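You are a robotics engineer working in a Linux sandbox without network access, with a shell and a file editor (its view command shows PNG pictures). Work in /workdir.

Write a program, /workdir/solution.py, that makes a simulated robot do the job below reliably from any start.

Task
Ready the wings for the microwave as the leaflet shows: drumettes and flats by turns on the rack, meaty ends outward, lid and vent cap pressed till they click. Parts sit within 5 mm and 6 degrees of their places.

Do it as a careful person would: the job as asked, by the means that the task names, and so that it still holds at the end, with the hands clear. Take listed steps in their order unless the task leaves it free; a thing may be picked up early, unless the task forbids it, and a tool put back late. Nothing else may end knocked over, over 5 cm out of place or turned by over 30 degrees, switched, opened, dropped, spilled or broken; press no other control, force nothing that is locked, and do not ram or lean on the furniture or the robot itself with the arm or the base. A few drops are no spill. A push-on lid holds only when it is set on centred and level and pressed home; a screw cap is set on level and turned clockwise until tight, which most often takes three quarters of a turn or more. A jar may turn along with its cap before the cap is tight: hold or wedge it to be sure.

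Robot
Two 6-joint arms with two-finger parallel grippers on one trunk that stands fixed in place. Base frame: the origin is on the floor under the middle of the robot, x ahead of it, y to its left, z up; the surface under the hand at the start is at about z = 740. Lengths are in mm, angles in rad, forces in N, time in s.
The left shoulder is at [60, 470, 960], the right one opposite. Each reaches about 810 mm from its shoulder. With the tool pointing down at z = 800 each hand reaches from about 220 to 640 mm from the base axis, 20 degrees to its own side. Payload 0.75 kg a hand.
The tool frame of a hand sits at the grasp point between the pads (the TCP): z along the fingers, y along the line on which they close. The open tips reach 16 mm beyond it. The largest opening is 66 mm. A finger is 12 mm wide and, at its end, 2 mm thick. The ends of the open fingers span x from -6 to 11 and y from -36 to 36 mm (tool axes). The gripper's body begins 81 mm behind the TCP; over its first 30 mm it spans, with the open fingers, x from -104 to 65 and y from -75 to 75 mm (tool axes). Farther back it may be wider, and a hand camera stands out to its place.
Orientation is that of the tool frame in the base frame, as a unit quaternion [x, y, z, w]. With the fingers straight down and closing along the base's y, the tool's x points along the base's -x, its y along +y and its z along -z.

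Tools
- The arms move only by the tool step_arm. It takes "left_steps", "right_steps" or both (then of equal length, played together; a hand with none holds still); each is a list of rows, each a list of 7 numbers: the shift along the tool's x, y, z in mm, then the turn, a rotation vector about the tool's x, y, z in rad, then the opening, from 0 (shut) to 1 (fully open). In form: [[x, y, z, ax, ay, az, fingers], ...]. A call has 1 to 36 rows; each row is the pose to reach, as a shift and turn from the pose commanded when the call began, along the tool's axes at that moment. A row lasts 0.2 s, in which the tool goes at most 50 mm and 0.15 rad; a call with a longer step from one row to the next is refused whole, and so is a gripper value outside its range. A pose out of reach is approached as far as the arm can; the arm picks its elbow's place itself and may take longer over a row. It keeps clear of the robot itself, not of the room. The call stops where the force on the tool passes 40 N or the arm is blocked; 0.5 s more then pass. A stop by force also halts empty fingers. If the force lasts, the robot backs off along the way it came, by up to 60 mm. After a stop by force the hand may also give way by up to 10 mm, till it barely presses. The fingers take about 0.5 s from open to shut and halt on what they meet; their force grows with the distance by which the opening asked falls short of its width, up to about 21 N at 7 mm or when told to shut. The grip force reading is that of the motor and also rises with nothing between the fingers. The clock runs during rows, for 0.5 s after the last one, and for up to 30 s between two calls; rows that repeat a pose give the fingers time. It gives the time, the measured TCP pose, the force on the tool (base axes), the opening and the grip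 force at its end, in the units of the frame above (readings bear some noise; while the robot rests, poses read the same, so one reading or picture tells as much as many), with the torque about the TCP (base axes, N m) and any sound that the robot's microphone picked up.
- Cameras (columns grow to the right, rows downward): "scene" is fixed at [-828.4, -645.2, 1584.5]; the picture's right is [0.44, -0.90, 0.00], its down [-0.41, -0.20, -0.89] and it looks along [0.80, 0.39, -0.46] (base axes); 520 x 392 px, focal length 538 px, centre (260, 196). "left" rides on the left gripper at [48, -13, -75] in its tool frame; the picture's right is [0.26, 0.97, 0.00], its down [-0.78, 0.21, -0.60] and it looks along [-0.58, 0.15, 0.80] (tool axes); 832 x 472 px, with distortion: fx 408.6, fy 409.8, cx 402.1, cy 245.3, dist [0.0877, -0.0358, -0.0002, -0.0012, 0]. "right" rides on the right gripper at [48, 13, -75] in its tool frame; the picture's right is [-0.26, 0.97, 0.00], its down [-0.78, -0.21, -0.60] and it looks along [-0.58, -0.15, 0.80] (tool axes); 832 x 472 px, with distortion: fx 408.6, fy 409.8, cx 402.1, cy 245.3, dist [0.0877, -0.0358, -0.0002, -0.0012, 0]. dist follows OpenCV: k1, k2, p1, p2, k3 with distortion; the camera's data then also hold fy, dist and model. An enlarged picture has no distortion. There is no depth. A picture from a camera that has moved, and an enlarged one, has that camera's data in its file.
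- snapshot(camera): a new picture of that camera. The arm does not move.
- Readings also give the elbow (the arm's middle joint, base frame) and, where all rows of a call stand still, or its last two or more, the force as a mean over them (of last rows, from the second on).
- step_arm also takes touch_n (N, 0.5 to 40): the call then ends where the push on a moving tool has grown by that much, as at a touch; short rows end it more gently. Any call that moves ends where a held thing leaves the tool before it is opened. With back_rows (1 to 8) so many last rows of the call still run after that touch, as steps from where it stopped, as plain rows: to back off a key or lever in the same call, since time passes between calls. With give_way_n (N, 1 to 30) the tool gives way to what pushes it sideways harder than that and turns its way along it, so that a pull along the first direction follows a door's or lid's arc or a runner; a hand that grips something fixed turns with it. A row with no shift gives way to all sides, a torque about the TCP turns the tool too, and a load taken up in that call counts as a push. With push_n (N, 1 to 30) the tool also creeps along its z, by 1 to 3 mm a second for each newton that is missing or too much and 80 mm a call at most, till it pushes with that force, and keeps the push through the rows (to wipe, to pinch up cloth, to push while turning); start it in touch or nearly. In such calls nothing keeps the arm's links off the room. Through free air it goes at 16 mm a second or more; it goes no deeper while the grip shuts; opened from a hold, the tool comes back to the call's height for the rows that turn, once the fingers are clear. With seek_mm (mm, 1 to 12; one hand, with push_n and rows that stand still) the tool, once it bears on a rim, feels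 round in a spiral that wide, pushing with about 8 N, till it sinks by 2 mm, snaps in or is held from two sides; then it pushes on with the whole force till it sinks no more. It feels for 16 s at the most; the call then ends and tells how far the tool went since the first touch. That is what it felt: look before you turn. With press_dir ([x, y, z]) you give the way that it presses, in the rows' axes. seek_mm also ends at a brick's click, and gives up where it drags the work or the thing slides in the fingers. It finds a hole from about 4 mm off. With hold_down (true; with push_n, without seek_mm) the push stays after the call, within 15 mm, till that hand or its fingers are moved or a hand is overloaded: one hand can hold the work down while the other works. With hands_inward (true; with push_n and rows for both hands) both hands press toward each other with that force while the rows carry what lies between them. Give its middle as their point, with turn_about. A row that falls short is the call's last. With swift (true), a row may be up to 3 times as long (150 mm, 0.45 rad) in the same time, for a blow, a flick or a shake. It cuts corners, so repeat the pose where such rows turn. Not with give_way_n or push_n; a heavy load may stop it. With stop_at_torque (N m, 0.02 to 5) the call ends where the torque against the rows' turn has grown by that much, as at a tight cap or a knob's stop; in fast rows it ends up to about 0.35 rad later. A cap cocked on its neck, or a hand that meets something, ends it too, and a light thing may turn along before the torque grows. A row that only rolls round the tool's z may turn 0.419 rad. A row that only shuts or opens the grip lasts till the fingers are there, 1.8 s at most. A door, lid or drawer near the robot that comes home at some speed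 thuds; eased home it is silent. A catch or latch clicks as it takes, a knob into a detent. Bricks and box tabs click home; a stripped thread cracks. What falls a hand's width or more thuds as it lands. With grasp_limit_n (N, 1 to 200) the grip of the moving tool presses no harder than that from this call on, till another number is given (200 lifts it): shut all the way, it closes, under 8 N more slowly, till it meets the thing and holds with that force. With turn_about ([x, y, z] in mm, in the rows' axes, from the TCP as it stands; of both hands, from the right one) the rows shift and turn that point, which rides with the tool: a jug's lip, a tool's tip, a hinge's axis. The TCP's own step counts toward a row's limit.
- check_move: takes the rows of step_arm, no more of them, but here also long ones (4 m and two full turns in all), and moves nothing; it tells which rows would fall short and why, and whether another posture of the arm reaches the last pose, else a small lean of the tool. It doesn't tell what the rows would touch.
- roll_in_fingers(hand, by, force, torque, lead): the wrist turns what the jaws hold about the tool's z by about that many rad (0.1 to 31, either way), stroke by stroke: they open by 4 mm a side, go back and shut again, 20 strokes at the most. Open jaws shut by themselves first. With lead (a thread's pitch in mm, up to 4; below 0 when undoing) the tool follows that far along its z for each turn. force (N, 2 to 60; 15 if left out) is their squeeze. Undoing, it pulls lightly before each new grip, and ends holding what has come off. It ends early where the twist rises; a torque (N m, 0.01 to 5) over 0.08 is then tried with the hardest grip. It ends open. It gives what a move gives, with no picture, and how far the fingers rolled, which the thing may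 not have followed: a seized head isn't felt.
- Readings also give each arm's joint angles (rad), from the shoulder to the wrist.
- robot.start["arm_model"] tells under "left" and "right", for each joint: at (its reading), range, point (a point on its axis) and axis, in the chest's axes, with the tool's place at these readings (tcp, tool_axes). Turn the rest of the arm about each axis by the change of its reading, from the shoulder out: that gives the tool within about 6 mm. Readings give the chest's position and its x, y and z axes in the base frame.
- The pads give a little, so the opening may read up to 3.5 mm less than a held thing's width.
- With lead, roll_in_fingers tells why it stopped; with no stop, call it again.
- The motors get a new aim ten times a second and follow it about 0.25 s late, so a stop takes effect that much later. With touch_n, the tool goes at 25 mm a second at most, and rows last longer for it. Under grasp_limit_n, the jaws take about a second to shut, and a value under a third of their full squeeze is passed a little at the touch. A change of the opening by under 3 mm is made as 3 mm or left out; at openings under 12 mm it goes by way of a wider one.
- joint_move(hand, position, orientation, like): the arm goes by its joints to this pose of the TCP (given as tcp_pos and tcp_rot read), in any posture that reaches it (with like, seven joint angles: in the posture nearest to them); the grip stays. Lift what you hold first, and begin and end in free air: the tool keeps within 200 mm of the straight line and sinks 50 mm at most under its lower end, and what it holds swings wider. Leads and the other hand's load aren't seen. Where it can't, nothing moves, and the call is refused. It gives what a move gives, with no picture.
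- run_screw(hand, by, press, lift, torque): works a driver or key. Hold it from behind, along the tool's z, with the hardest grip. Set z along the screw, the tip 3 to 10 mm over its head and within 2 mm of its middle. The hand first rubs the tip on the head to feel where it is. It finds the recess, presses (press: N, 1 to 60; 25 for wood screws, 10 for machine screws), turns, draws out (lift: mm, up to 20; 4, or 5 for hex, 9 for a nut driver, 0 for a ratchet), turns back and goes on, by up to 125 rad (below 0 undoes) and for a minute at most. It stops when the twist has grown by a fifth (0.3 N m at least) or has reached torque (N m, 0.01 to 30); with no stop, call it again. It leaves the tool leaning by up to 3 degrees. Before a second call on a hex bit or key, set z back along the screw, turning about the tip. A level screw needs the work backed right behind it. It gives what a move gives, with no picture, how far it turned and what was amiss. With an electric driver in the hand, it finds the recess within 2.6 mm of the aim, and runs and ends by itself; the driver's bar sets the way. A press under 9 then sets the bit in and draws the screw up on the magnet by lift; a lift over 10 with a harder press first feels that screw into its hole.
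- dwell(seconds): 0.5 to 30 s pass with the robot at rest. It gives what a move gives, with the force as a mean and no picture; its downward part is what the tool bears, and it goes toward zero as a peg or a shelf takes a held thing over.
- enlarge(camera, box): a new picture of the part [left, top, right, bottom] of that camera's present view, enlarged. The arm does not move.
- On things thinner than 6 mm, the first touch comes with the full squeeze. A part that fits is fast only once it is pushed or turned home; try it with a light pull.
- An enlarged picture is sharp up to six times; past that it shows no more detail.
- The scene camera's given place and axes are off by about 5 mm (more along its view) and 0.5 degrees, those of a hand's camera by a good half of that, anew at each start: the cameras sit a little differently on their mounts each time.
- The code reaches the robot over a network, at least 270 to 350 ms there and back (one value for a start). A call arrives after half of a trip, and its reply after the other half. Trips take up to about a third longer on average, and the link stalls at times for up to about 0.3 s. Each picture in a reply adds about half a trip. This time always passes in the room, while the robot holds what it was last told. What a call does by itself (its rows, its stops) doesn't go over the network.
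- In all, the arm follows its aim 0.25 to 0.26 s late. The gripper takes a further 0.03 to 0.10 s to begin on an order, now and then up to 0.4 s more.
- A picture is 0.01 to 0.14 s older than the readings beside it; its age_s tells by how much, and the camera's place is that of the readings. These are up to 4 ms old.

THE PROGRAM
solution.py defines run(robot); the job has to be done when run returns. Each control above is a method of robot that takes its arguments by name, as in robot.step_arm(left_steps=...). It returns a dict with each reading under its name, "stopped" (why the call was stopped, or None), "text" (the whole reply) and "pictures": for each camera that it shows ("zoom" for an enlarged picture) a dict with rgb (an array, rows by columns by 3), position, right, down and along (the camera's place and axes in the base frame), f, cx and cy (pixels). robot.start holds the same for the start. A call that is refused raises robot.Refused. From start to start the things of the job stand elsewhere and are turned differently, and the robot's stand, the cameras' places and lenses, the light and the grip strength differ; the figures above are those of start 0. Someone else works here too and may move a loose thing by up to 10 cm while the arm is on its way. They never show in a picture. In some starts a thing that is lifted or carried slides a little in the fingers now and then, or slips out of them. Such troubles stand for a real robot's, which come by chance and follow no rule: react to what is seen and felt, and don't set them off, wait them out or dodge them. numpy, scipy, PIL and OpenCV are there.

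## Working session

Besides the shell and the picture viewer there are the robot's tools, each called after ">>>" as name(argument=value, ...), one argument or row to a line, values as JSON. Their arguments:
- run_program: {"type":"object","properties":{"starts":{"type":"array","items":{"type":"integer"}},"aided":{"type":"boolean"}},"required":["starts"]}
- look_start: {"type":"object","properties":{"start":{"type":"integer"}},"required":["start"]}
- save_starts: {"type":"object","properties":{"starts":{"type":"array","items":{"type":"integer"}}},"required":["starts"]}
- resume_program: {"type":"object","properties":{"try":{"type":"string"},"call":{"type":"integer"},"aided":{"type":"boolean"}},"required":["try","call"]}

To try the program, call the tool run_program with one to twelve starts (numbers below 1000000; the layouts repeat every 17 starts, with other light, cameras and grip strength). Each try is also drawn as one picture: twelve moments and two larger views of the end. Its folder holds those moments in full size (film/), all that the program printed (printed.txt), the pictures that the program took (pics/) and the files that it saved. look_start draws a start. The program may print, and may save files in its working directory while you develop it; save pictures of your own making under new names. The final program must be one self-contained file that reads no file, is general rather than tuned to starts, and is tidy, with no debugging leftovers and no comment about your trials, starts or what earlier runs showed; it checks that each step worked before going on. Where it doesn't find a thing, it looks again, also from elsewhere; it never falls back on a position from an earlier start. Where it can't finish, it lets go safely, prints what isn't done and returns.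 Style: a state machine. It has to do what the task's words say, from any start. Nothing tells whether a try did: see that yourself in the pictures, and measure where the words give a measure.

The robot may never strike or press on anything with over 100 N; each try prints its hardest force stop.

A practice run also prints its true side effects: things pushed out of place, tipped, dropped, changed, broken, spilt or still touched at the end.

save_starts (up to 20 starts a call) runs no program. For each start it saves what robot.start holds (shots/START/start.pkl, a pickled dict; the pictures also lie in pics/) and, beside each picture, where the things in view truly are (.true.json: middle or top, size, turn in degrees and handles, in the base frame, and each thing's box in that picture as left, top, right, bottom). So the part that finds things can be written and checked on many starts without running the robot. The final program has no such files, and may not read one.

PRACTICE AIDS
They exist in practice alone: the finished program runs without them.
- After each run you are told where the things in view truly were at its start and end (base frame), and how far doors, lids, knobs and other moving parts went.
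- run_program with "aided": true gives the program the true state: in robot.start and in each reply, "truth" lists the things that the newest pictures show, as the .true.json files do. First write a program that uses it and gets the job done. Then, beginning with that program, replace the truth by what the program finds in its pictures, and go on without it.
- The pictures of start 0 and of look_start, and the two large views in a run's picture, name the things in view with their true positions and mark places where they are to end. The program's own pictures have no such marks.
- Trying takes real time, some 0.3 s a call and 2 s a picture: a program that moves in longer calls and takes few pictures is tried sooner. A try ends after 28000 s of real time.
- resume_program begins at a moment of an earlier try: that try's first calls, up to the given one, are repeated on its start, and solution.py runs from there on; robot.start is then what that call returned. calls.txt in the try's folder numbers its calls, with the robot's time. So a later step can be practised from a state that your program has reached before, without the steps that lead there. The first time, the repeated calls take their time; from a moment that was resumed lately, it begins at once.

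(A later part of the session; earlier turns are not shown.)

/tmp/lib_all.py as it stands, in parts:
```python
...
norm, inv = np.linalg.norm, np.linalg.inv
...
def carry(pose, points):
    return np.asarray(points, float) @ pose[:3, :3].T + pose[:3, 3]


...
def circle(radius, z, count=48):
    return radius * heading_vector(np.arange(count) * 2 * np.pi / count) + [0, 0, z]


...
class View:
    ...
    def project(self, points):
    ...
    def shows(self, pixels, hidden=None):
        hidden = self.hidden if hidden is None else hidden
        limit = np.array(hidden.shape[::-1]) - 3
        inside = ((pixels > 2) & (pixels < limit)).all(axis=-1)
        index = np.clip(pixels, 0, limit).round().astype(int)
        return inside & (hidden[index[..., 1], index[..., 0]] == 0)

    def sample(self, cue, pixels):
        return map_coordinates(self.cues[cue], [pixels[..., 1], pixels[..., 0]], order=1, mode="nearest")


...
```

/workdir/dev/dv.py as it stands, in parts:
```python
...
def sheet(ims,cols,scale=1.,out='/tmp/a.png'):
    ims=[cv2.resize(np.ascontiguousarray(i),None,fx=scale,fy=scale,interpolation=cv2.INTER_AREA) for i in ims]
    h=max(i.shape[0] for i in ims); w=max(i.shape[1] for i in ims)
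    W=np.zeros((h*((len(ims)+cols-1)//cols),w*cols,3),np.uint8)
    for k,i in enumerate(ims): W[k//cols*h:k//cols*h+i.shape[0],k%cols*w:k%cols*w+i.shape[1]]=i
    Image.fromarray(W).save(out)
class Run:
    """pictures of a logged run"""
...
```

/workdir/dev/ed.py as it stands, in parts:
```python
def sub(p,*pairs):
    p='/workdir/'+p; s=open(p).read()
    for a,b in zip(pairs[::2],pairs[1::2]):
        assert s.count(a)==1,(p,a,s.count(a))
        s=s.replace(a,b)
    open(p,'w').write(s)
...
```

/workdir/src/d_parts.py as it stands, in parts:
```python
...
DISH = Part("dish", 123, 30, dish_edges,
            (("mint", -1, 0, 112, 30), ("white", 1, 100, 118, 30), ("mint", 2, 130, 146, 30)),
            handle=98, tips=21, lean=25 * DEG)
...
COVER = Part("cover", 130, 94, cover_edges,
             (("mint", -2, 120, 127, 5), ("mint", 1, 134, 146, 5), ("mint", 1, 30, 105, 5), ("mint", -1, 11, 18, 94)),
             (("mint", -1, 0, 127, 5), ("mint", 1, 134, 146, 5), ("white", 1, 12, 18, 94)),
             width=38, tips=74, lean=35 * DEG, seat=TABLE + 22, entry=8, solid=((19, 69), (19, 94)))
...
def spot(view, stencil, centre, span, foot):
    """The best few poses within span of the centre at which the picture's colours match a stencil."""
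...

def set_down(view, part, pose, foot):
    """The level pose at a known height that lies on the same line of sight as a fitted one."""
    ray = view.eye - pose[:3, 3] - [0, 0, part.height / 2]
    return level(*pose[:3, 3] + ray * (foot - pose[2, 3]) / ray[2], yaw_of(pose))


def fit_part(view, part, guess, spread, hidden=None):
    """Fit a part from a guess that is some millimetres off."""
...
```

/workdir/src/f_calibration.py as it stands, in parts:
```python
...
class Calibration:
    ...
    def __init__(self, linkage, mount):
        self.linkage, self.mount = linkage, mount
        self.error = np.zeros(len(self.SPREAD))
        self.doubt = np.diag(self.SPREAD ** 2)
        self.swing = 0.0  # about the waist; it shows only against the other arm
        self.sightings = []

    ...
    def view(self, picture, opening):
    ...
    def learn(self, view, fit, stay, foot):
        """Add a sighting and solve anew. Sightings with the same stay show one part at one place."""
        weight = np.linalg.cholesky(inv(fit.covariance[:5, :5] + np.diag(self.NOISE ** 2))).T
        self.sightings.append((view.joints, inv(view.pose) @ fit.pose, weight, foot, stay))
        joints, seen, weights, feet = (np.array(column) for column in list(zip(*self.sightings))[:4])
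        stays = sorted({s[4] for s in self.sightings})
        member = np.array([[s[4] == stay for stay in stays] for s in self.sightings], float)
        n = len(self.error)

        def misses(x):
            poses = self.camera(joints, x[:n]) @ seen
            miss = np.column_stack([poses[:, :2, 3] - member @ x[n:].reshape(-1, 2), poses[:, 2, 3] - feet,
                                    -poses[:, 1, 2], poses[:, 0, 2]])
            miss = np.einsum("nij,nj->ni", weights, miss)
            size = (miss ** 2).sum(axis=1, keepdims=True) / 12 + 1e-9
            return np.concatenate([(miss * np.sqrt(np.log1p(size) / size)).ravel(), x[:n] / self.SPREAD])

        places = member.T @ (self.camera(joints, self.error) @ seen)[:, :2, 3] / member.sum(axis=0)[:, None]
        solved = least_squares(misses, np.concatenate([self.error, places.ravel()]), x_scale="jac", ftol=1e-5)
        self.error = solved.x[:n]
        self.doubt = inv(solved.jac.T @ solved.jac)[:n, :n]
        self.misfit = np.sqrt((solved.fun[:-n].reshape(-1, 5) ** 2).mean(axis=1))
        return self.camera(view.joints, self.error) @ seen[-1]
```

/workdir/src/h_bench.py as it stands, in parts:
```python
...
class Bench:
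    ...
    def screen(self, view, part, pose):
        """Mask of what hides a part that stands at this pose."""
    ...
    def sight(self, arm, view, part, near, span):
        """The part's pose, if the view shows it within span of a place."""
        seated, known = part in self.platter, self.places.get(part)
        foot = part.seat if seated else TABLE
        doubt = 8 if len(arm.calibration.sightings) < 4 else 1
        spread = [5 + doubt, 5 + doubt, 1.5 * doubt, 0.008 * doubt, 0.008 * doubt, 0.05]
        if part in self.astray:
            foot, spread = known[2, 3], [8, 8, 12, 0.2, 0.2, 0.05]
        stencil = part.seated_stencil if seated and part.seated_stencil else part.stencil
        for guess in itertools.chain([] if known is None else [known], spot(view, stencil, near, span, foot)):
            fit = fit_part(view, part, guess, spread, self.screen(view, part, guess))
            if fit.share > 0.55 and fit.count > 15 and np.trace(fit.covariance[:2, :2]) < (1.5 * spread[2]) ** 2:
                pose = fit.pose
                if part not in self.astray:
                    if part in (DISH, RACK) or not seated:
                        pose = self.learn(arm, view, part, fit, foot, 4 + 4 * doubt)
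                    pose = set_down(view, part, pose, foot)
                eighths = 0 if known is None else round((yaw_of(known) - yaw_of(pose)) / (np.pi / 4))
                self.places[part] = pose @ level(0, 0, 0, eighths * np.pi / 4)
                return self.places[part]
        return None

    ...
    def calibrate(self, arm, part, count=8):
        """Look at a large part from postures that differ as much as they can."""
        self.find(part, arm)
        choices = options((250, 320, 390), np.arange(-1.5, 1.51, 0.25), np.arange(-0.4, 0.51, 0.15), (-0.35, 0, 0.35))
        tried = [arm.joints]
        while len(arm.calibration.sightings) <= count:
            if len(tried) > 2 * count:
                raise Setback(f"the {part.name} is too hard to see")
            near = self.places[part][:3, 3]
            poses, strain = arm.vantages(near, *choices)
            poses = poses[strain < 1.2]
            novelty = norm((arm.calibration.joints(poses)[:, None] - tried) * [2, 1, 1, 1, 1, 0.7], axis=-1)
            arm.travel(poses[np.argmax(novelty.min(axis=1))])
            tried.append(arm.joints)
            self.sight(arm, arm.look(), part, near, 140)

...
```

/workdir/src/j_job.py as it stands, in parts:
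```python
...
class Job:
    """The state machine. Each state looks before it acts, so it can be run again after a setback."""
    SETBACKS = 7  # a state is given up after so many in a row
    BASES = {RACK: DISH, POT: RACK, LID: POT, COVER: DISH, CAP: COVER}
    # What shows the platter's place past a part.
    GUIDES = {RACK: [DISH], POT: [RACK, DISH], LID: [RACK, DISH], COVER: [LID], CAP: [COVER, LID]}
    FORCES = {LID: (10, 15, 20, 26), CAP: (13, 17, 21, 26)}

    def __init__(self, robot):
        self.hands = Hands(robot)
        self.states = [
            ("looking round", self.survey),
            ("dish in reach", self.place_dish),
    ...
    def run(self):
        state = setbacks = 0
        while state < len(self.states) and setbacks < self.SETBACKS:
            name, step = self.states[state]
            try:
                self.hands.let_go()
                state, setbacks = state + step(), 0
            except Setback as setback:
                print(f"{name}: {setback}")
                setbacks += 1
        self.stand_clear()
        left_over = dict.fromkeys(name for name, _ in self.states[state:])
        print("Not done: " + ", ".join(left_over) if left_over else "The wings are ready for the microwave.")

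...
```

```bash
cd /workdir; cat > /tmp/p.py <<'E'
exec(open('/workdir/dev/ed.py').read())
sub('src/d_parts.py','''def set_down(view''','''def see_through(view, pose):
    """Whether the table shows within a large round thing, as it does through the cover but not through the dish."""
    pixels = view.project(carry(pose, np.vstack([circle(radius, 10) for radius in (45, 65, 85, 105)])))
    shown = view.shows(pixels)
    return (view.sample("mint", pixels)[shown] > 0).sum() > 0.3 * shown.sum()


def set_down(view''')
sub('src/h_bench.py','''        for guess in itertools.chain([] if known is None else [known], spot(view, stencil, near, span, foot)):
            fit = fit_part(view, part, guess, spread, self.screen(view, part, guess))
''','''        for guess in itertools.chain([] if known is None else [known], spot(view, stencil, near, span, foot)):
            if part in (DISH, COVER) and part not in self.astray:
                if see_through(view, guess) != (part is COVER and not seated):
                    continue
            fit = fit_part(view, part, guess, spread, self.screen(view, part, guess))
''')
sub('src/h_bench.py','''            if len(tried) > 2 * count:
''','''            if len(tried) > 2 * count:
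                arm.calibration.reset()
                del self.places[part]
''')
sub('src/f_calibration.py','''        self.linkage, self.mount = linkage, mount
        self.error''','''        self.linkage, self.mount = linkage, mount
        self.reset()

    def reset(self):
        self.error''')
sub('src/f_calibration.py','''        self.misfit = np.sqrt((solved.fun[:-n].reshape(-1, 5) ** 2).mean(axis=1))
''','')
sub('src/j_job.py','''    SETBACKS = 7  # a state is given up after so many in a row
''','''    SETBACKS = 7  # a state is given up after so many in a row
    TURNS = 120  # the job is given up when states have run so often
''')
sub('src/j_job.py','''        while state < len(self.states) and setbacks < self.SETBACKS:
            name''','''        for _ in range(self.TURNS):
            if state == len(self.states) or setbacks == self.SETBACKS:
                break
            name''')
E
python3 /tmp/p.py; grep -n misfit dev/z1.py dev/wrap.py src/*.py; dev/mk.sh z1.py; grep -n "SETBACK\|!!" runs/024_start2[16]/trace.txt | cut -c1-220
```

```text
1678 solution.py
runs/024_start21/trace.txt:35:105 L28 SETBACK the dish is no longer where it was
runs/024_start21/trace.txt:86:221 L55   !! heard: snap
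runs/024_start21/trace.txt:328:585 L132   !! heard: snap
runs/024_start26/trace.txt:34:106 L28 SETBACK the dish is no longer where it was
runs/024_start26/trace.txt:93:289 L64   !! heard: snap
runs/024_start26/trace.txt:337:684 L145   !! heard: snap
```

>>> run_program(
  starts=[30,32,33,39,22,47],
  aided=true,
)

```text
start 30: the program ran to its end; ended at 1939 s after 909 calls; force stops 0; side effects: none; picture: runs/025_start30/film.png
truly, at the start (base frame, mm): round baking dish middle [513.0, -52.0, 755.0], turned -83.0 degrees; crisping rack middle [658.0, 240.0, 752.0], turned -90.0 degrees; barbecue drumette middle [380.0, 368.0, 762.0], turned 2.0 degrees; honey wing flat middle [471.0, 302.0, 760.0], turned -5.0 degrees; barbecue drumette middle [373.0, 177.0, 762.0], turned 176.0 degrees; honey wing flat middle [469.0, 238.0, 760.0], turned 0.0 degrees; barbecue drumette middle [377.0, 305.0, 762.0], turned -179.0 degrees; honey wing flat middle [472.0, 366.0, 760.0], turned -7.0 degrees; barbecue drumette middle [376.0, 240.0, 762.0], turned 3.0 degrees; honey wing flat middle [468.0, 174.0, 760.0], turned 174.0 degrees; sauce pot middle [422.0, -246.0, 764.0], turned 121.0 degrees; splash cover middle [624.0, -339.0, 787.0], turned 0.0 degrees; sauce pot lid middle [340.0, -240.0, 751.0], turned -175.0 degrees; vent cap middle [379.0, -476.0, 748.0], turned -10.0 degrees; wing pan middle [423.0, 271.0, 747.0], turned -92.0 degrees
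truly, at the end (base frame, mm): round baking dish middle [417.0, -39.0, 755.0], turned -83.0 degrees; crisping rack middle [414.0, -41.0, 757.0], turned -88.0 degrees; barbecue drumette middle [483.0, -40.0, 767.0], turned -178.0 degrees; honey wing flat middle [365.0, -93.0, 765.0], turned 48.0 degrees; barbecue drumette middle [416.0, -115.0, 767.0], turned 93.0 degrees; honey wing flat middle [464.0, 8.0, 765.0], turned -131.0 degrees; barbecue drumette middle [413.0, 30.0, 767.0], turned -88.0 degrees; honey wing flat middle [465.0, -91.0, 765.0], turned 136.0 degrees; barbecue drumette middle [342.0, -44.0, 767.0], turned 2.0 degrees; honey wing flat middle [362.0, 6.0, 765.0], turned -43.0 degrees; sauce pot middle [415.0, -41.0, 773.0], turned 122.0 degrees; splash cover middle [416.0, -39.0, 809.0], turned 4.0 degrees; sauce pot lid middle [415.0, -41.0, 802.0], turned -174.0 degrees; vent cap middle [416.0, -39.0, 854.0], turned -8.0 degrees; wing pan middle [423.0, 271.0, 747.0], turned -92.0 degrees
drumettes on the rack: the fingers missed the drumette
drumettes on the rack: the fingers missed the drumette
The wings are ready for the microwave.
calls 910 looks 182 clock 1800.2 1939.3

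start 32: the program ran to its end; ended at 1550 s after 713 calls; force stops 0; side effects: none; picture: runs/025_start32/film.png
truly, at the start (base frame, mm): round baking dish middle [466.0, -8.0, 755.0], turned -176.0 degrees; crisping rack middle [670.0, 280.0, 752.0], turned -92.0 degrees; barbecue drumette middle [348.0, 417.0, 762.0], turned 9.0 degrees; honey wing flat middle [446.0, 361.0, 760.0], turned 2.0 degrees; barbecue drumette middle [363.0, 226.0, 762.0], turned -177.0 degrees; honey wing flat middle [451.0, 298.0, 760.0], turned 7.0 degrees; barbecue drumette middle [352.0, 354.0, 762.0], turned -172.0 degrees; honey wing flat middle [441.0, 425.0, 760.0], turned 0.0 degrees; barbecue drumette middle [359.0, 289.0, 762.0], turned 10.0 degrees; honey wing flat middle [458.0, 234.0, 760.0], turned -179.0 degrees; sauce pot middle [399.0, -234.0, 764.0], turned -155.0 degrees; splash cover middle [595.0, -344.0, 787.0], turned -89.0 degrees; sauce pot lid middle [420.0, -342.0, 751.0], turned 178.0 degrees; vent cap middle [355.0, -459.0, 748.0], turned 43.0 degrees; wing pan middle [402.0, 325.0, 747.0], turned -85.0 degrees
truly, at the end (base frame, mm): round baking dish middle [410.0, -36.0, 755.0], turned -176.0 degrees; crisping rack middle [409.0, -34.0, 757.0], turned -92.0 degrees; barbecue drumette middle [338.0, -32.0, 767.0], turned -2.0 degrees; honey wing flat middle [357.0, -82.0, 765.0], turned 45.0 degrees; barbecue drumette middle [405.0, -105.0, 767.0], turned 89.0 degrees; honey wing flat middle [461.0, 15.0, 765.0], turned -136.0 degrees; barbecue drumette middle [413.0, 37.0, 767.0], turned -91.0 degrees; honey wing flat middle [458.0, -88.0, 765.0], turned 133.0 degrees; barbecue drumette middle [482.0, -37.0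, 767.0], turned 178.0 degrees; honey wing flat middle [361.0, 19.0, 765.0], turned -46.0 degrees; sauce pot middle [410.0, -34.0, 773.0], turned -156.0 degrees; splash cover middle [410.0, -37.0, 809.0], turned -88.0 degrees; sauce pot lid middle [410.0, -34.0, 802.0], turned 178.0 degrees; vent cap middle [410.0, -37.0, 854.0], turned 36.0 degrees; wing pan middle [402.0, 325.0, 747.0], turned -85.0 degrees
The wings are ready for the microwave.
calls 714 looks 158 clock 1423.2 1550.0

start 33: the program ran to its end; ended at 1620 s after 737 calls; force stops 0; side effects: none; picture: runs/025_start33/film.png
truly, at the start (base frame, mm): round baking dish middle [540.0, -3.0, 755.0], turned -85.0 degrees; crisping rack middle [558.0, 290.0, 752.0], turned -90.0 degrees; barbecue drumette middle [281.0, 424.0, 762.0], turned 0.0 degrees; honey wing flat middle [369.0, 353.0, 760.0], turned -7.0 degrees; barbecue drumette middle [266.0, 233.0, 762.0], turned 174.0 degrees; honey wing flat middle [364.0, 290.0, 760.0], turned -2.0 degrees; barbecue drumette middle [275.0, 361.0, 762.0], turned 179.0 degrees; honey wing flat middle [374.0, 417.0, 760.0], turned -9.0 degrees; barbecue drumette middle [272.0, 296.0, 762.0], turned 1.0 degrees; honey wing flat middle [360.0, 225.0, 760.0], turned 172.0 degrees; sauce pot middle [465.0, -217.0, 764.0], turned 105.0 degrees; splash cover middle [550.0, -419.0, 787.0], turned -100.0 degrees; sauce pot lid middle [344.0, -90.0, 751.0], turned 134.0 degrees; vent cap middle [304.0, -299.0, 748.0], turned 19.0 degrees; wing pan middle [320.0, 325.0, 747.0], turned -94.0 degrees
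truly, at the end (base frame, mm): round baking dish middle [380.0, 5.0, 755.0], turned -86.0 degrees; crisping rack middle [378.0, 7.0, 757.0], turned -90.0 degrees; barbecue drumette middle [449.0, 6.0, 767.0], turned -178.0 degrees; honey wing flat middle [429.0, 55.0, 765.0], turned -134.0 degrees; barbecue drumette middle [378.0, 78.0, 767.0], turned -89.0 degrees; honey wing flat middle [328.0, 57.0, 765.0], turned -44.0 degrees; barbecue drumette middle [305.0, 6.0, 767.0], turned -1.0 degrees; honey wing flat middle [328.0, -44.0, 765.0], turned 46.0 degrees; barbecue drumette middle [379.0, -65.0, 767.0], turned 92.0 degrees; honey wing flat middle [428.0, -44.0, 765.0], turned 134.0 degrees; sauce pot middle [378.0, 6.0, 773.0], turned 150.0 degrees; splash cover middle [379.0, 3.0, 809.0], turned -100.0 degrees; sauce pot lid middle [378.0, 6.0, 802.0], turned 134.0 degrees; vent cap middle [379.0, 3.0, 854.0], turned 81.0 degrees; wing pan middle [320.0, 325.0, 747.0], turned -94.0 degrees
vent cap clicked on: the cap has slid too far in the fingers
The wings are ready for the microwave.
calls 738 looks 155 clock 1360.6 1619.3

start 39: the program ran to its end; ended at 2386 s after 1090 calls; force stops 0; side effects: none; picture: runs/025_start39/film.png
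truly, at the start (base frame, mm): round baking dish middle [547.0, 30.0, 755.0], turned 74.0 degrees; crisping rack middle [708.0, 340.0, 752.0], turned -90.0 degrees; barbecue drumette middle [425.0, 435.0, 762.0], turned 4.0 degrees; honey wing flat middle [518.0, 371.0, 760.0], turned -3.0 degrees; barbecue drumette middle [424.0, 243.0, 762.0], turned 178.0 degrees; honey wing flat middle [518.0, 307.0, 760.0], turned 2.0 degrees; barbecue drumette middle [424.0, 371.0, 762.0], turned -177.0 degrees; honey wing flat middle [518.0, 435.0, 760.0], turned -5.0 degrees; barbecue drumette middle [425.0, 307.0, 762.0], turned 5.0 degrees; honey wing flat middle [519.0, 243.0, 760.0], turned 176.0 degrees; sauce pot middle [383.0, -174.0, 764.0], turned -66.0 degrees; splash cover middle [615.0, -303.0, 787.0], turned 108.0 degrees; sauce pot lid middle [380.0, -359.0, 751.0], turned -117.0 degrees; vent cap middle [364.0, -446.0, 748.0], turned 69.0 degrees; wing pan middle [471.0, 339.0, 747.0], turned -90.0 degrees
truly, at the end (base frame, mm): round baking dish middle [454.0, -37.0, 755.0], turned 72.0 degrees; crisping rack middle [455.0, -40.0, 757.0], turned -93.0 degrees; barbecue drumette middle [527.0, -45.0, 767.0], turned 176.0 degrees; honey wing flat middle [402.0, -88.0, 765.0], turned 42.0 degrees; barbecue drumette middle [459.0, 33.0, 767.0], turned -92.0 degrees; honey wing flat middle [507.0, 8.0, 765.0], turned -138.0 degrees; barbecue drumette middle [383.0, -36.0, 767.0], turned -2.0 degrees; honey wing flat middle [503.0, -93.0, 765.0], turned 132.0 degrees; barbecue drumette middle [452.0, -114.0, 767.0], turned 86.0 degrees; honey wing flat middle [406.0, 12.0, 765.0], turned -47.0 degrees; sauce pot middle [456.0, -40.0, 773.0], turned -69.0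 degrees; splash cover middle [454.0, -38.0, 809.0], turned 108.0 degrees; sauce pot lid middle [456.0, -40.0, 802.0], turned -62.0 degrees; vent cap middle [454.0, -38.0, 854.0], turned -165.0 degrees; wing pan middle [471.0, 339.0, 747.0], turned -90.0 degrees
looking round: the dish is too hard to see
flats on the rack: the right arm stopped: out of reach
The wings are ready for the microwave.
calls 1091 looks 235 clock 2254.4 2386.1

start 22: the program ran to its end; ended at 2248 s after 1043 calls; force stops 0; side effects: none; picture: runs/025_start22/film.png
truly, at the start (base frame, mm): round baking dish middle [547.0, 30.0, 755.0], turned 74.0 degrees; crisping rack middle [708.0, 340.0, 752.0], turned -90.0 degrees; barbecue drumette middle [425.0, 435.0, 762.0], turned 4.0 degrees; honey wing flat middle [518.0, 371.0, 760.0], turned -3.0 degrees; barbecue drumette middle [424.0, 243.0, 762.0], turned 178.0 degrees; honey wing flat middle [518.0, 307.0, 760.0], turned 2.0 degrees; barbecue drumette middle [424.0, 371.0, 762.0], turned -177.0 degrees; honey wing flat middle [518.0, 435.0, 760.0], turned -5.0 degrees; barbecue drumette middle [425.0, 307.0, 762.0], turned 5.0 degrees; honey wing flat middle [519.0, 243.0, 760.0], turned 176.0 degrees; sauce pot middle [383.0, -174.0, 764.0], turned -66.0 degrees; splash cover middle [615.0, -303.0, 787.0], turned 108.0 degrees; sauce pot lid middle [380.0, -359.0, 751.0], turned -117.0 degrees; vent cap middle [364.0, -446.0, 748.0], turned 69.0 degrees; wing pan middle [471.0, 339.0, 747.0], turned -90.0 degrees
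truly, at the end (base frame, mm): round baking dish middle [453.0, -52.0, 755.0], turned 72.0 degrees; crisping rack middle [455.0, -49.0, 757.0], turned -92.0 degrees; barbecue drumette middle [527.0, -53.0, 767.0], turned 179.0 degrees; barbecue drumette middle [382.0, -46.0, 767.0], turned 0.0 degrees; honey wing flat middle [506.0, -1.0, 765.0], turned -135.0 degrees; barbecue drumette middle [459.0, -119.0, 764.0], turned 82.0 degrees; barbecue drumette middle [455.0, 22.0, 767.0], turned -89.0 degrees; honey wing flat middle [406.0, 2.0, 765.0], turned -44.0 degrees; sauce pot middle [455.0, -50.0, 773.0], turned -67.0 degrees; splash cover middle [454.0, -54.0, 809.0], turned 107.0 degrees; sauce pot lid middle [455.0, -50.0, 802.0], turned -42.0 degrees; vent cap middle [454.0, -54.0, 854.0], turned 159.0 degrees; wing pan middle [471.0, 339.0, 747.0], turned -90.0 degrees
drumettes on the rack: the right arm stopped: stopped in row 11 (right hand): the held thing left the tool; the commanded pose is now the measured one
drumettes on the rack: the drumette is no longer where it was
drumettes on the rack: the drumette is no longer where it was
drumettes on the rack: the drumette is no longer where it was
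drumettes on the rack: the drumette is no longer where it was
drumettes on the rack: the drumette is no longer where it was
The wings are ready for the microwave.
calls 1044 looks 218 clock 2101.5 2248.0

start 47: the program ran to its end; ended at 1704 s after 808 calls; force stops 0; side effects: none; picture: runs/025_start47/film.png
truly, at the start (base frame, mm): round baking dish middle [513.0, -52.0, 755.0], turned -83.0 degrees; crisping rack middle [658.0, 240.0, 752.0], turned -90.0 degrees; barbecue drumette middle [380.0, 368.0, 762.0], turned 2.0 degrees; honey wing flat middle [471.0, 302.0, 760.0], turned -5.0 degrees; barbecue drumette middle [373.0, 177.0, 762.0], turned 176.0 degrees; honey wing flat middle [469.0, 238.0, 760.0], turned 0.0 degrees; barbecue drumette middle [377.0, 305.0, 762.0], turned -179.0 degrees; honey wing flat middle [473.0, 366.0, 760.0], turned -7.0 degrees; barbecue drumette middle [376.0, 240.0, 762.0], turned 3.0 degrees; honey wing flat middle [468.0, 174.0, 760.0], turned 174.0 degrees; sauce pot middle [422.0, -246.0, 764.0], turned 121.0 degrees; splash cover middle [624.0, -339.0, 787.0], turned 0.0 degrees; sauce pot lid middle [340.0, -240.0, 751.0], turned -175.0 degrees; vent cap middle [379.0, -476.0, 748.0], turned -10.0 degrees; wing pan middle [423.0, 271.0, 747.0], turned -92.0 degrees
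truly, at the end (base frame, mm): round baking dish middle [418.0, -38.0, 755.0], turned -84.0 degrees; crisping rack middle [418.0, -40.0, 757.0], turned -88.0 degrees; barbecue drumette middle [489.0, -38.0, 767.0], turned -178.0 degrees; honey wing flat middle [369.0, -90.0, 765.0], turned 48.0 degrees; barbecue drumette middle [420.0, -111.0, 767.0], turned 92.0 degrees; honey wing flat middle [364.0, 9.0, 765.0], turned -43.0 degrees; barbecue drumette middle [416.0, 33.0, 767.0], turned -88.0 degrees; honey wing flat middle [470.0, -87.0, 765.0], turned 135.0 degrees; barbecue drumette middle [346.0, -41.0, 767.0], turned 2.0 degrees; honey wing flat middle [466.0, 14.0, 765.0], turned -132.0 degrees; sauce pot middle [418.0, -40.0, 773.0], turned 121.0 degrees; splash cover middle [417.0, -38.0, 809.0], turned 0.0 degrees; sauce pot lid middle [418.0, -40.0, 802.0], turned -174.0 degrees; wing pan middle [423.0, 271.0, 747.0], turned -92.0 degrees
flats on the rack: the flat is no longer where it was
The wings are ready for the microwave.
calls 809 looks 171 clock 1553.1 1703.5
```

```bash
cd /workdir; ls runs/025_start22; python3 dev/chk.py 025; sed -n 10,50p runs/025_start39/trace.txt | cut -c1-200
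```

```text
calls.txt
film
film.png
log.pkl
pics
printed.txt
solution.py
trace.txt
025_start22 rack 3.6/z757 pot 1.0/z773 lid 0.0/z802 cover 2.2/z809 cap 0.0/z854 | bhbhbhbh 01234567 off 6.5 2.2 1.8 1.0 2.5 1.1 2.1 1.8 yaw -6 2 1 2 3 3 2 1 z 764,765,767
025_start30 rack 3.6/z757 pot 1.0/z773 lid 0.0/z802 cover 1.0/z809 cap 0.0/z854 | bhbhbhbh 01234567 off 3.1 1.8 2.5 3.3 1.5 1.4 1.2 0.6 yaw 1 -1 0 2 0 0 0 1 z 765,767
025_start32 rack 2.2/z757 pot 1.0/z773 lid 0.0/z802 cover 1.0/z809 cap 0.0/z854 | bhbhbhbh 01234567 off 1.5 2.2 2.1 0.6 1.5 1.2 0.5 0.4 yaw 1 0 0 1 1 1 0 2 z 765,767
025_start33 rack 2.8/z757 pot 1.0/z773 lid 0.0/z802 cover 2.2/z809 cap 0.0/z854 | bhbhbhbh 01234567 off 1.4 0.8 1.0 2.3 0.0 0.3 2.2 0.8 yaw 2 -1 2 1 1 1 -1 1 z 765,767
025_start39 rack 3.2/z757 pot 1.0/z773 lid 0.0/z802 cover 1.0/z809 cap 0.0/z854 | bhbhbhbh 01234567 off 3.2 0.5 1.7 0.9 2.1 1.7 1.1 0.5 yaw -1 0 -1 0 1 1 1 0 z 765,767
025_start47 rack 2.0/z757 pot 0.0/z773 lid 0.0/z802 cover 1.0/z809 cap 0.0/z854 | bhbhbhbh 01234567 off 0.5 1.4 0.5 2.1 2.1 2.2 1.8 2.0 yaw 0 -2 0 1 0 0 0 1 z 765,767
29 L8   sight left rack [711.3 360.4 740. ] err [ 3.3 20.4  0. ] yaw 1.6 tilt 0.0/0 0.92/587
34 L9   sight right dish None 
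37 L10   sight right dish [493.9 -12.8 740. ] err [-53.1 -42.8   0. ] yaw 15.6 tilt 0.0/0 0.80/47
40 L11   sight right dish [528.1   9.1 740. ] err [-18.9 -20.9   0. ] yaw 17.1 tilt 0.0/0 0.46/42 0.79/72
43 L12   sight right dish [510.3  -5.6 740. ] err [-36.7 -35.6   0. ] yaw 10.9 tilt 0.0/0 0.64/54
46 L13   sight right dish [520.8  11.6 740. ] err [-26.2 -18.4   0. ] yaw 11.8 tilt 0.0/0 0.55/53
49 L14   sight right dish None 0.35/33 0.47/47
52 L15   sight right dish None 0.49/46 0.47/46
55 L16   sight right dish None 0.22/20 0.32/29
59 L17   sight right dish [521.7  22.2 740. ] err [-25.3  -7.8   0. ] yaw 11.9 tilt 0.0/0 0.59/48
64 L18   sight right dish None 0.39/43 0.33/36
67 L19   sight right dish [517.1  -6.2 740. ] err [-29.9 -36.2   0. ] yaw 16.1 tilt 0.0/0 0.04/4 0.58/63
70 L20   sight right dish None 0.33/32 0.30/29
73 L21   sight right dish None 0.44/41 0.40/42
76 L22   sight right dish None 0.42/42 0.50/52
79 L23   sight right dish None 0.51/52 0.53/54
82 L24   sight right dish None 0.13/13 0.47/43
85 L25   sight right dish None 0.11/11 0.29/29
88 L26   sight right dish None 0.11/10 0.06/6
92 L27   sight right dish None 0.01/1 0.53/39
92 L27 SETBACK the dish is too hard to see
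92 L27 STATE looking round cpu 7
98 L28   sight left rack [711.3 360.5 740. ] err [ 3.3 20.5  0. ] yaw 1.5 tilt 0.0/0 0.90/527
103 L29   sight right dish None 
106 L30   sight right dish None 0.39/24
109 L31   sight right dish None 
112 L32   sight right dish None 0.11/3
115 L33   sight right dish [545.3  33.6 740. ] err [-1.7  3.6  0. ] yaw 15.5 tilt 0.0/0 0.78/38
118 L34   sight right dish [552.9  24.  740. ] err [ 5.9 -6.   0. ] yaw 13.2 tilt 0.0/0 0.78/71
121 L35   sight right dish [552.1  24.5 740. ] err [ 5.1 -5.5  0. ] yaw 12.7 tilt 0.0/0 0.83/76
124 L36   sight right dish [548.4  25.2 740. ] err [ 1.4 -4.8  0. ] yaw 13.0 tilt 0.0/0 0.98/88
127 L37   sight right dish [548.2  25.  740. ] err [ 1.2 -5.   0. ] yaw 13.0 tilt 0.0/0 0.88/89
130 L38   sight right dish [548.2  24.8 740. ] err [ 1.2 -5.2  0. ] yaw 13.0 tilt 0.0/0 0.87/78
133 L39   sight right dish [548.5  25.1 740. ] err [ 1.5 -4.9  0. ] yaw 12.9 tilt 0.0/0 0.96/86
136 L40   sight right dish [548.2  24.8 740. ] err [ 1.2 -5.2  0. ] yaw 12.8 tilt 0.0/0 0.88/98
139 L41   sight right dish [548.4  25.  740. ] err [ 1.4 -5.   0. ] yaw 12.8 tilt 0.0/0 0.99/99
142 L42   sight right dish [548.7  25.2 740. ] err [ 1.7 -4.8  0. ] yaw 12.8 tilt 0.0/0 0.83/84
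147 L43   sight left dish [557.7  46.7 740. ] err [10.7 16.7  0. ] yaw 12.8 tilt 0.0/0 0.98/95
152 L44   sight right dish [549.2  27.5 740. ] err [ 2.2 -2.5  0. ] yaw 13.8 tilt 0.0/0 0.61/55
152 L44 aligned [np.float64(-1.71), np.float64(0.54)]
155 L45   sight right pot [ 380.6 -175.8  740. ] err [-2.4 -1.8  0. ] yaw 21.0 tilt 0.0/0 0.98/134
```

```bash
cd /workdir; grep -n "SETBACK\|MOVED" runs/025_start22/trace.txt | cut -c1-150; n=$(grep -n "left the tool" runs/025_start22/trace.txt | head -1 | cut -d: -f1); sed -n "$((n-14)),$((n+75))p" runs/025_start22/trace.txt | cut -c1-170
```

```text
129:377 L83 MOVED drumette corrections 0
146:405 L87 SETBACK the right arm stopped: stopped in row 11 (right hand): the held thing left the tool; the commanded pose is now the measured one
158:422 L91 SETBACK the drumette is no longer where it was
171:436 L95 SETBACK the drumette is no longer where it was
183:450 L99 SETBACK the drumette is no longer where it was
196:464 L103 SETBACK the drumette is no longer where it was
219:499 L111 MOVED drumette corrections 5
232:513 L115 SETBACK the drumette is no longer where it was
256:548 L123 MOVED drumette corrections 7
278:582 L130 MOVED drumette corrections 7
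295:615 L136 MOVED drumette corrections 7
317:655 L143 MOVED drumette corrections 7
340:694 L150 MOVED drumette corrections 7
371:739 L158 MOVED flat corrections 7
394:779 L165 MOVED flat corrections 7
417:814 L172 MOVED flat corrections 7
448:855 L180 MOVED flat corrections 7
471:888 L187 MOVED flat corrections 7
503:930 L195 MOVED flat corrections 7
526:967 L202 MOVED flat corrections 7
384 L84   sight right rack [448.8 -50.3 745. ] err [-5.2 -0.3  0. ] yaw 0.1 tilt 0.0/0 0.88/482
384 L84   sight right dish [447.9 -52.1 740. ] err [-5.1 -0.1  0. ] yaw 16.1 tilt 0.0/0 0.98/89
384 L84   sight right lid [448.  -50.5 790. ] err [-5.   0.5  0. ] yaw -14.4 tilt 0.0/0 0.86/57
384 L84   wing drumette [376.3 -48.8 749. ] err [-5.7 -0.8  0. ] yaw -0.2 tilt 0.0/0 sure 0.41
389 L85   wing drumette [422.8 306.5 744. ] err [-2.2 -0.5  0. ] yaw -0.9 tilt 0.0/0 sure 0.27
389 L85   wing drumette [424.2 434.4 744. ] err [-0.8 -0.6  0. ] yaw -1.4 tilt 0.0/0 sure 0.54
389 L85   wing drumette [420.8 243.9 744. ] err [-3.2  0.9  0. ] yaw -1.1 tilt 0.0/0 sure 0.72
389 L85   wing flat [515.4 242.3 744. ] err [-3.6 -0.7  0. ] yaw -1.0 tilt 0.0/0 sure 0.32
389 L85   wing flat [515.8 306.4 744. ] err [-2.2 -0.6  0. ] yaw -0.9 tilt 0.0/0 sure 0.44
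389 L85   wing flat [516.4 370.3 744. ] err [-1.6 -0.7  0. ] yaw -1.4 tilt 0.0/0 sure 0.42
395 L86   wing drumette [376.  -48.4 749. ] err [-6.  -0.4  0. ] yaw 0.4 tilt 0.0/0 sure 0.40
395 L86 approach right drumette tool [362. -48. 776.] lean 0 q [0.94 1.   1.08 0.03 1.03 0.9 ]
399 L86  reached [ 0.37  0.58  0.15  0.22 -0.16  0.08]
402 L87   held drumette [-13.7  -0.6  26.3] [376.  -47.6 749.1] err [-6.  -0.6  0.1] yaw -0.5 tilt 0.0/0 0.66/33 0.74/37 w 33.3
405 L87   !! stopped in row 11 (right hand): the held thing left the tool; the commanded pose is now the measured one
405 L87 SETBACK the right arm stopped: stopped in row 11 (right hand): the held thing left the tool; the commanded pose is now the measured one
409 L87 STATE drumettes on the rack cpu 25
412 L88   sight right rack [448.8 -50.2 745. ] err [-5.2 -0.2  0. ] yaw 0.1 tilt 0.0/0 0.83/464
412 L88   sight right dish [448. -52. 740.] err [-5.  0.  0.] yaw 16.1 tilt 0.0/0 0.97/91
412 L88   sight right lid [448.2 -50.2 790. ] err [-4.8  0.8  0. ] yaw -14.4 tilt 0.0/0 0.92/61
415 L89   sight right rack [448.8 -50.3 745. ] err [-5.2 -0.3  0. ] yaw 0.1 tilt 0.0/0 0.83/460
415 L89   sight right dish [448.2 -52.  740. ] err [-4.8 -0.   0. ] yaw 16.1 tilt 0.0/0 0.96/89
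415 L89   sight right lid [448.2 -50.3 790. ] err [-4.8  0.7  0. ] yaw -14.4 tilt 0.0/0 0.85/58
418 L90   sight right rack [449.3 -50.3 745. ] err [-4.7 -0.3  0. ] yaw 0.1 tilt 0.0/0 0.87/468
418 L90   sight right dish [448.4 -51.9 740. ] err [-4.6  0.1  0. ] yaw 16.1 tilt 0.0/0 0.97/89
418 L90   sight right lid [448.5 -50.3 790. ] err [-4.5  0.7  0. ] yaw -14.4 tilt 0.0/0 0.85/58
418 L90   wing drumette [398.2 -89.2 749. ] err [-6.8  3.8 12. ] yaw 12.2 tilt 0.0/97 sure 0.20
422 L91 SETBACK the drumette is no longer where it was
422 L91 STATE drumettes on the rack cpu 28
426 L92   sight right rack [448.7 -50.5 745. ] err [-5.3 -0.5  0. ] yaw 0.1 tilt 0.0/0 0.88/489
426 L92   sight right dish [447.7 -52.3 740. ] err [-5.3 -0.3  0. ] yaw 16.1 tilt 0.0/0 0.97/89
426 L92   sight right lid [448.1 -50.6 790. ] err [-4.9  0.4  0. ] yaw -14.4 tilt 0.0/0 0.85/56
426 L92   wing drumette [397.8 -88.  749. ] err [-7.2  5.  12. ] yaw 10.4 tilt 0.0/97 sure 0.19
429 L93   sight right rack [449.1 -50.3 745. ] err [-4.9 -0.3  0. ] yaw 0.1 tilt 0.0/0 0.81/455
429 L93   sight right dish [448.5 -52.  740. ] err [-4.5 -0.   0. ] yaw 16.1 tilt 0.0/0 0.97/89
429 L93   sight right lid [448.6 -50.3 790. ] err [-4.4  0.7  0. ] yaw -14.4 tilt 0.0/0 0.82/54
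432 L94   sight right rack [449.  -50.1 745. ] err [-5.  -0.1  0. ] yaw 0.1 tilt 0.0/0 0.87/462
432 L94   sight right dish [448.1 -51.8 740. ] err [-4.9  0.2  0. ] yaw 16.1 tilt 0.0/0 0.93/86
432 L94   sight right lid [448.3 -50.1 790. ] err [-4.7  0.9  0. ] yaw -14.4 tilt 0.0/0 0.85/58
432 L94   wing drumette [398.1 -89.2 749. ] err [-6.9  3.8 12. ] yaw 12.5 tilt 0.0/97 sure 0.20
436 L95 SETBACK the drumette is no longer where it was
436 L95 STATE drumettes on the rack cpu 32
440 L96   sight right rack [448.8 -50.2 745. ] err [-5.2 -0.2  0. ] yaw 0.1 tilt 0.0/0 0.86/483
440 L96   sight right dish [448. -52. 740.] err [-5. -0.  0.] yaw 16.1 tilt 0.0/0 0.99/91
440 L96   sight right lid [448.2 -50.3 790. ] err [-4.8  0.7  0. ] yaw -14.4 tilt 0.0/0 0.91/60
443 L97   sight right rack [449.2 -50.1 745. ] err [-4.8 -0.1  0. ] yaw 0.1 tilt 0.0/0 0.82/460
443 L97   sight right dish [448.5 -52.  740. ] err [-4.5  0.   0. ] yaw 16.1 tilt 0.0/0 0.91/82
443 L97   sight right lid [448.5 -50.1 790. ] err [-4.5  0.9  0. ] yaw -14.4 tilt 0.0/0 0.85/56
446 L98   sight right rack [449.2 -50.2 745. ] err [-4.8 -0.2  0. ] yaw 0.1 tilt 0.0/0 0.88/473
446 L98   sight right dish [448.3 -51.9 740. ] err [-4.7  0.1  0. ] yaw 16.1 tilt 0.0/0 0.98/89
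446 L98   sight right lid [448.5 -50.2 790. ] err [-4.5  0.8  0. ] yaw -14.4 tilt 0.0/0 0.84/57
446 L98   wing drumette [397.8 -89.3 749. ] err [-7.2  3.7 12. ] yaw 12.4 tilt 0.0/97 sure 0.11
450 L99 SETBACK the drumette is no longer where it was
450 L99 STATE drumettes on the rack cpu 36
454 L100   sight right rack [449.2 -50.2 745. ] err [-4.8 -0.2  0. ] yaw 0.1 tilt 0.0/0 0.86/479
454 L100   sight right dish [448.3 -52.  740. ] err [-4.7  0.   0. ] yaw 16.1 tilt 0.0/0 0.90/85
454 L100   sight right lid [448.5 -50.3 790. ] err [-4.5  0.7  0. ] yaw -14.4 tilt 0.0/0 0.80/53
454 L100   wing drumette [398.1 -87.7 749. ] err [-6.9  5.3 12. ] yaw 9.8 tilt 0.0/97 sure 0.32
457 L101   sight right rack [449.1 -50.2 745. ] err [-4.9 -0.2  0. ] yaw 0.0 tilt 0.0/0 0.81/453
457 L101   sight right dish [448.4 -52.  740. ] err [-4.6  0.   0. ] yaw 16.1 tilt 0.0/0 0.97/91
457 L101   sight right lid [448.4 -50.2 790. ] err [-4.6  0.8  0. ] yaw -14.4 tilt 0.0/0 0.86/57
460 L102   sight right rack [449.5 -50.3 745. ] err [-4.5 -0.3  0. ] yaw 0.1 tilt 0.0/0 0.88/473
460 L102   sight right dish [448.6 -51.9 740. ] err [-4.4  0.1  0. ] yaw 16.1 tilt 0.0/0 0.99/90
460 L102   sight right lid [448.7 -50.3 790. ] err [-4.3  0.7  0. ] yaw -14.4 tilt 0.0/0 0.87/59
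460 L102   wing drumette [398.2 -89.6 749. ] err [-6.8  3.4 12. ] yaw 12.3 tilt 0.0/97 sure 0.19
464 L103 SETBACK the drumette is no longer where it was
464 L103 STATE drumettes on the rack cpu 40
468 L104   sight right rack [449.2 -50.2 745. ] err [-4.8 -0.2  0. ] yaw 0.1 tilt 0.0/0 0.85/473
468 L104   sight right dish [448.4 -52.  740. ] err [-4.6 -0.   0. ] yaw 16.1 tilt 0.0/0 1.00/91
468 L104   sight right lid [448.6 -50.2 790. ] err [-4.4  0.8  0. ] yaw -14.4 tilt 0.0/0 0.88/58
468 L104   wing drumette [398.6 -88.4 749. ] err [-6.4  4.6 12. ] yaw 7.7 tilt 0.0/97 sure 0.26
471 L105   sight right rack [449. -50. 745.] err [-5.  0.  0.] yaw 0.1 tilt 0.0/0 0.82/456
471 L105   sight right dish [448.3 -51.8 740. ] err [-4.7  0.2  0. ] yaw 16.1 tilt 0.0/0 0.98/91
471 L105   sight right lid [448.3 -50.  790. ] err [-4.7  1.   0. ] yaw -14.4 tilt 0.0/0 0.87/58
474 L106   sight right rack [449.2 -50.4 745. ] err [-4.8 -0.4  0. ] yaw 0.1 tilt 0.0/0 0.88/474
474 L106   sight right dish [448.3 -52.1 740. ] err [-4.7 -0.1  0. ] yaw 16.1 tilt 0.0/0 0.97/88
474 L106   sight right lid [448.3 -50.5 790. ] err [-4.7  0.5  0. ] yaw -14.4 tilt 0.0/0 0.84/57
474 L106   wing drumette [398.2 -89.2 749. ] err [-6.8  3.8 12. ] yaw 12.4 tilt 0.0/97 sure 0.15
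478 L107   wing drumette [399.5 -87.2 749. ] err [-5.5  5.8 12. ] yaw 8.9 tilt 0.0/97 sure 0.20
478 L107 approach right drumette tool [390. -97. 776.] lean 0 q [0.83 0.94 1.21 0.03 0.97 0.02]
481 L107  reached [ 0.35 -0.09  0.26  0.61 -0.57  0.39]
484 L108   held drumette [-15.5  -0.1  25.9] [400.6 -87.3 749. ] err [-4.4  6.7 12. ] yaw 7.0 tilt 0.0/97 0.44/22 0.57/27 w 35.5
489 L109   held drumette [-15.5  -0.1  25.9] [ 447.2 -121.8  784. ] err [-8.8  5.2 12. ] yaw 6.1 tilt 0.2/97 0.45/22 0.52/24 w 35.5
489 L109   sight right dish [448.8 -52.5 740. ] err [-4.2 -0.5  0. ] yaw 16.1 tilt 0.0/0 0.87/75
491 L110   held drumette [-15.5  -0.1  25.9] [ 450.  -122.6  762.9] err [-8.   5.4 11.9] yaw 7.2 tilt 0.3/97 0.48/24 0.47/22 w 35.5
491 L110   sight right dish [448.6 -53.  740. ] err [-4.4 -1.   0. ] yaw 16.1 tilt 0.0/0 0.88/67
496 L111   held drumette [-15.5  -0.1  25.9] [ 448.7 -121.6  749.6] err [-8.3  5.4 12.6] yaw 6.7 tilt 0.1/97 0.43/22 0.60/28 w 35.5
496 L111  lowered True [ 0.37  0.62  0.6  -0.12 -0.08 -0.34] q [ 0.69  0.98  1.13  0.04  1.   -0.92] F [0.2, 0.9, 3.1]
499 L111 MOVED drumette corrections 5
499 L111 STATE drumettes on the rack cpu 46
```

```bash
cd /workdir; cat > dev/e18.py <<'E'
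exec(open('/workdir/dev/dv.py').read())
R=Run('025_start22'); ims=[]
def crop(v,c,half=48,size=330):
    px=v.project(np.array(c,float)); h=half*v.focal[0]/norm(np.array(c)-v.eye)
    M=np.array([[size/2/h,0,size/2-px[0]*size/2/h],[0,size/2/h,size/2-px[1]*size/2/h]])
    return cv2.warpAffine((255*(v.rgb/255.)**0.6).astype(np.uint8),M,(size,size),flags=cv2.INTER_CUBIC)
for i in (84,86,87,88,89,90,91,107,108,109,111,112):
    v=R.view(i); t=[t for t in v.truth if 'drumette' in t['name'] and t['centre'][1]<100]
    print(i,[(x['centre'],x['yaw'],x['tilt'],x.get('size')) for x in t])
    ims.append(crop(v,np.array(t[0]['centre'])-[5,0,0]))
print(t[0])
sheet(ims,4,1)
E
python3 dev/e18.py
```

```text
84 [([382.0, -48.0, 767.0], 0.0, 0, [75.0, 36.0, 35.0])]
86 [([382.0, -48.0, 767.0], 0.0, 0, [75.0, 36.0, 35.0])]
87 [([382.0, -47.0, 767.0], 1.0, 0, [75.0, 36.0, 35.0])]
88 [([405.0, -93.0, 764.0], 36.0, 97, [75.0, 36.0, 35.0])]
89 [([405.0, -93.0, 764.0], 36.0, 97, [75.0, 36.0, 35.0])]
90 [([405.0, -93.0, 764.0], 36.0, 97, [75.0, 36.0, 35.0])]
91 [([405.0, -93.0, 764.0], 36.0, 97, [75.0, 36.0, 35.0])]
107 [([405.0, -93.0, 764.0], 36.0, 97, [75.0, 36.0, 35.0])]
108 [([405.0, -94.0, 764.0], 36.0, 97, [75.0, 36.0, 35.0])]
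109 [([456.0, -127.0, 799.0], 83.0, 97, [75.0, 36.0, 35.0])]
111 [([457.0, -127.0, 764.0], 82.0, 97, [75.0, 36.0, 35.0])]
112 [([455.0, -127.0, 764.0], 80.0, 89, [75.0, 36.0, 35.0])]
{'name': 'barbecue drumette', 'centre': [455.0, -127.0, 764.0], 'size': [75.0, 36.0, 35.0], 'yaw': 80.0, 'tilt': 89, 'foot_top_z': [740.0, 788.0]}
```

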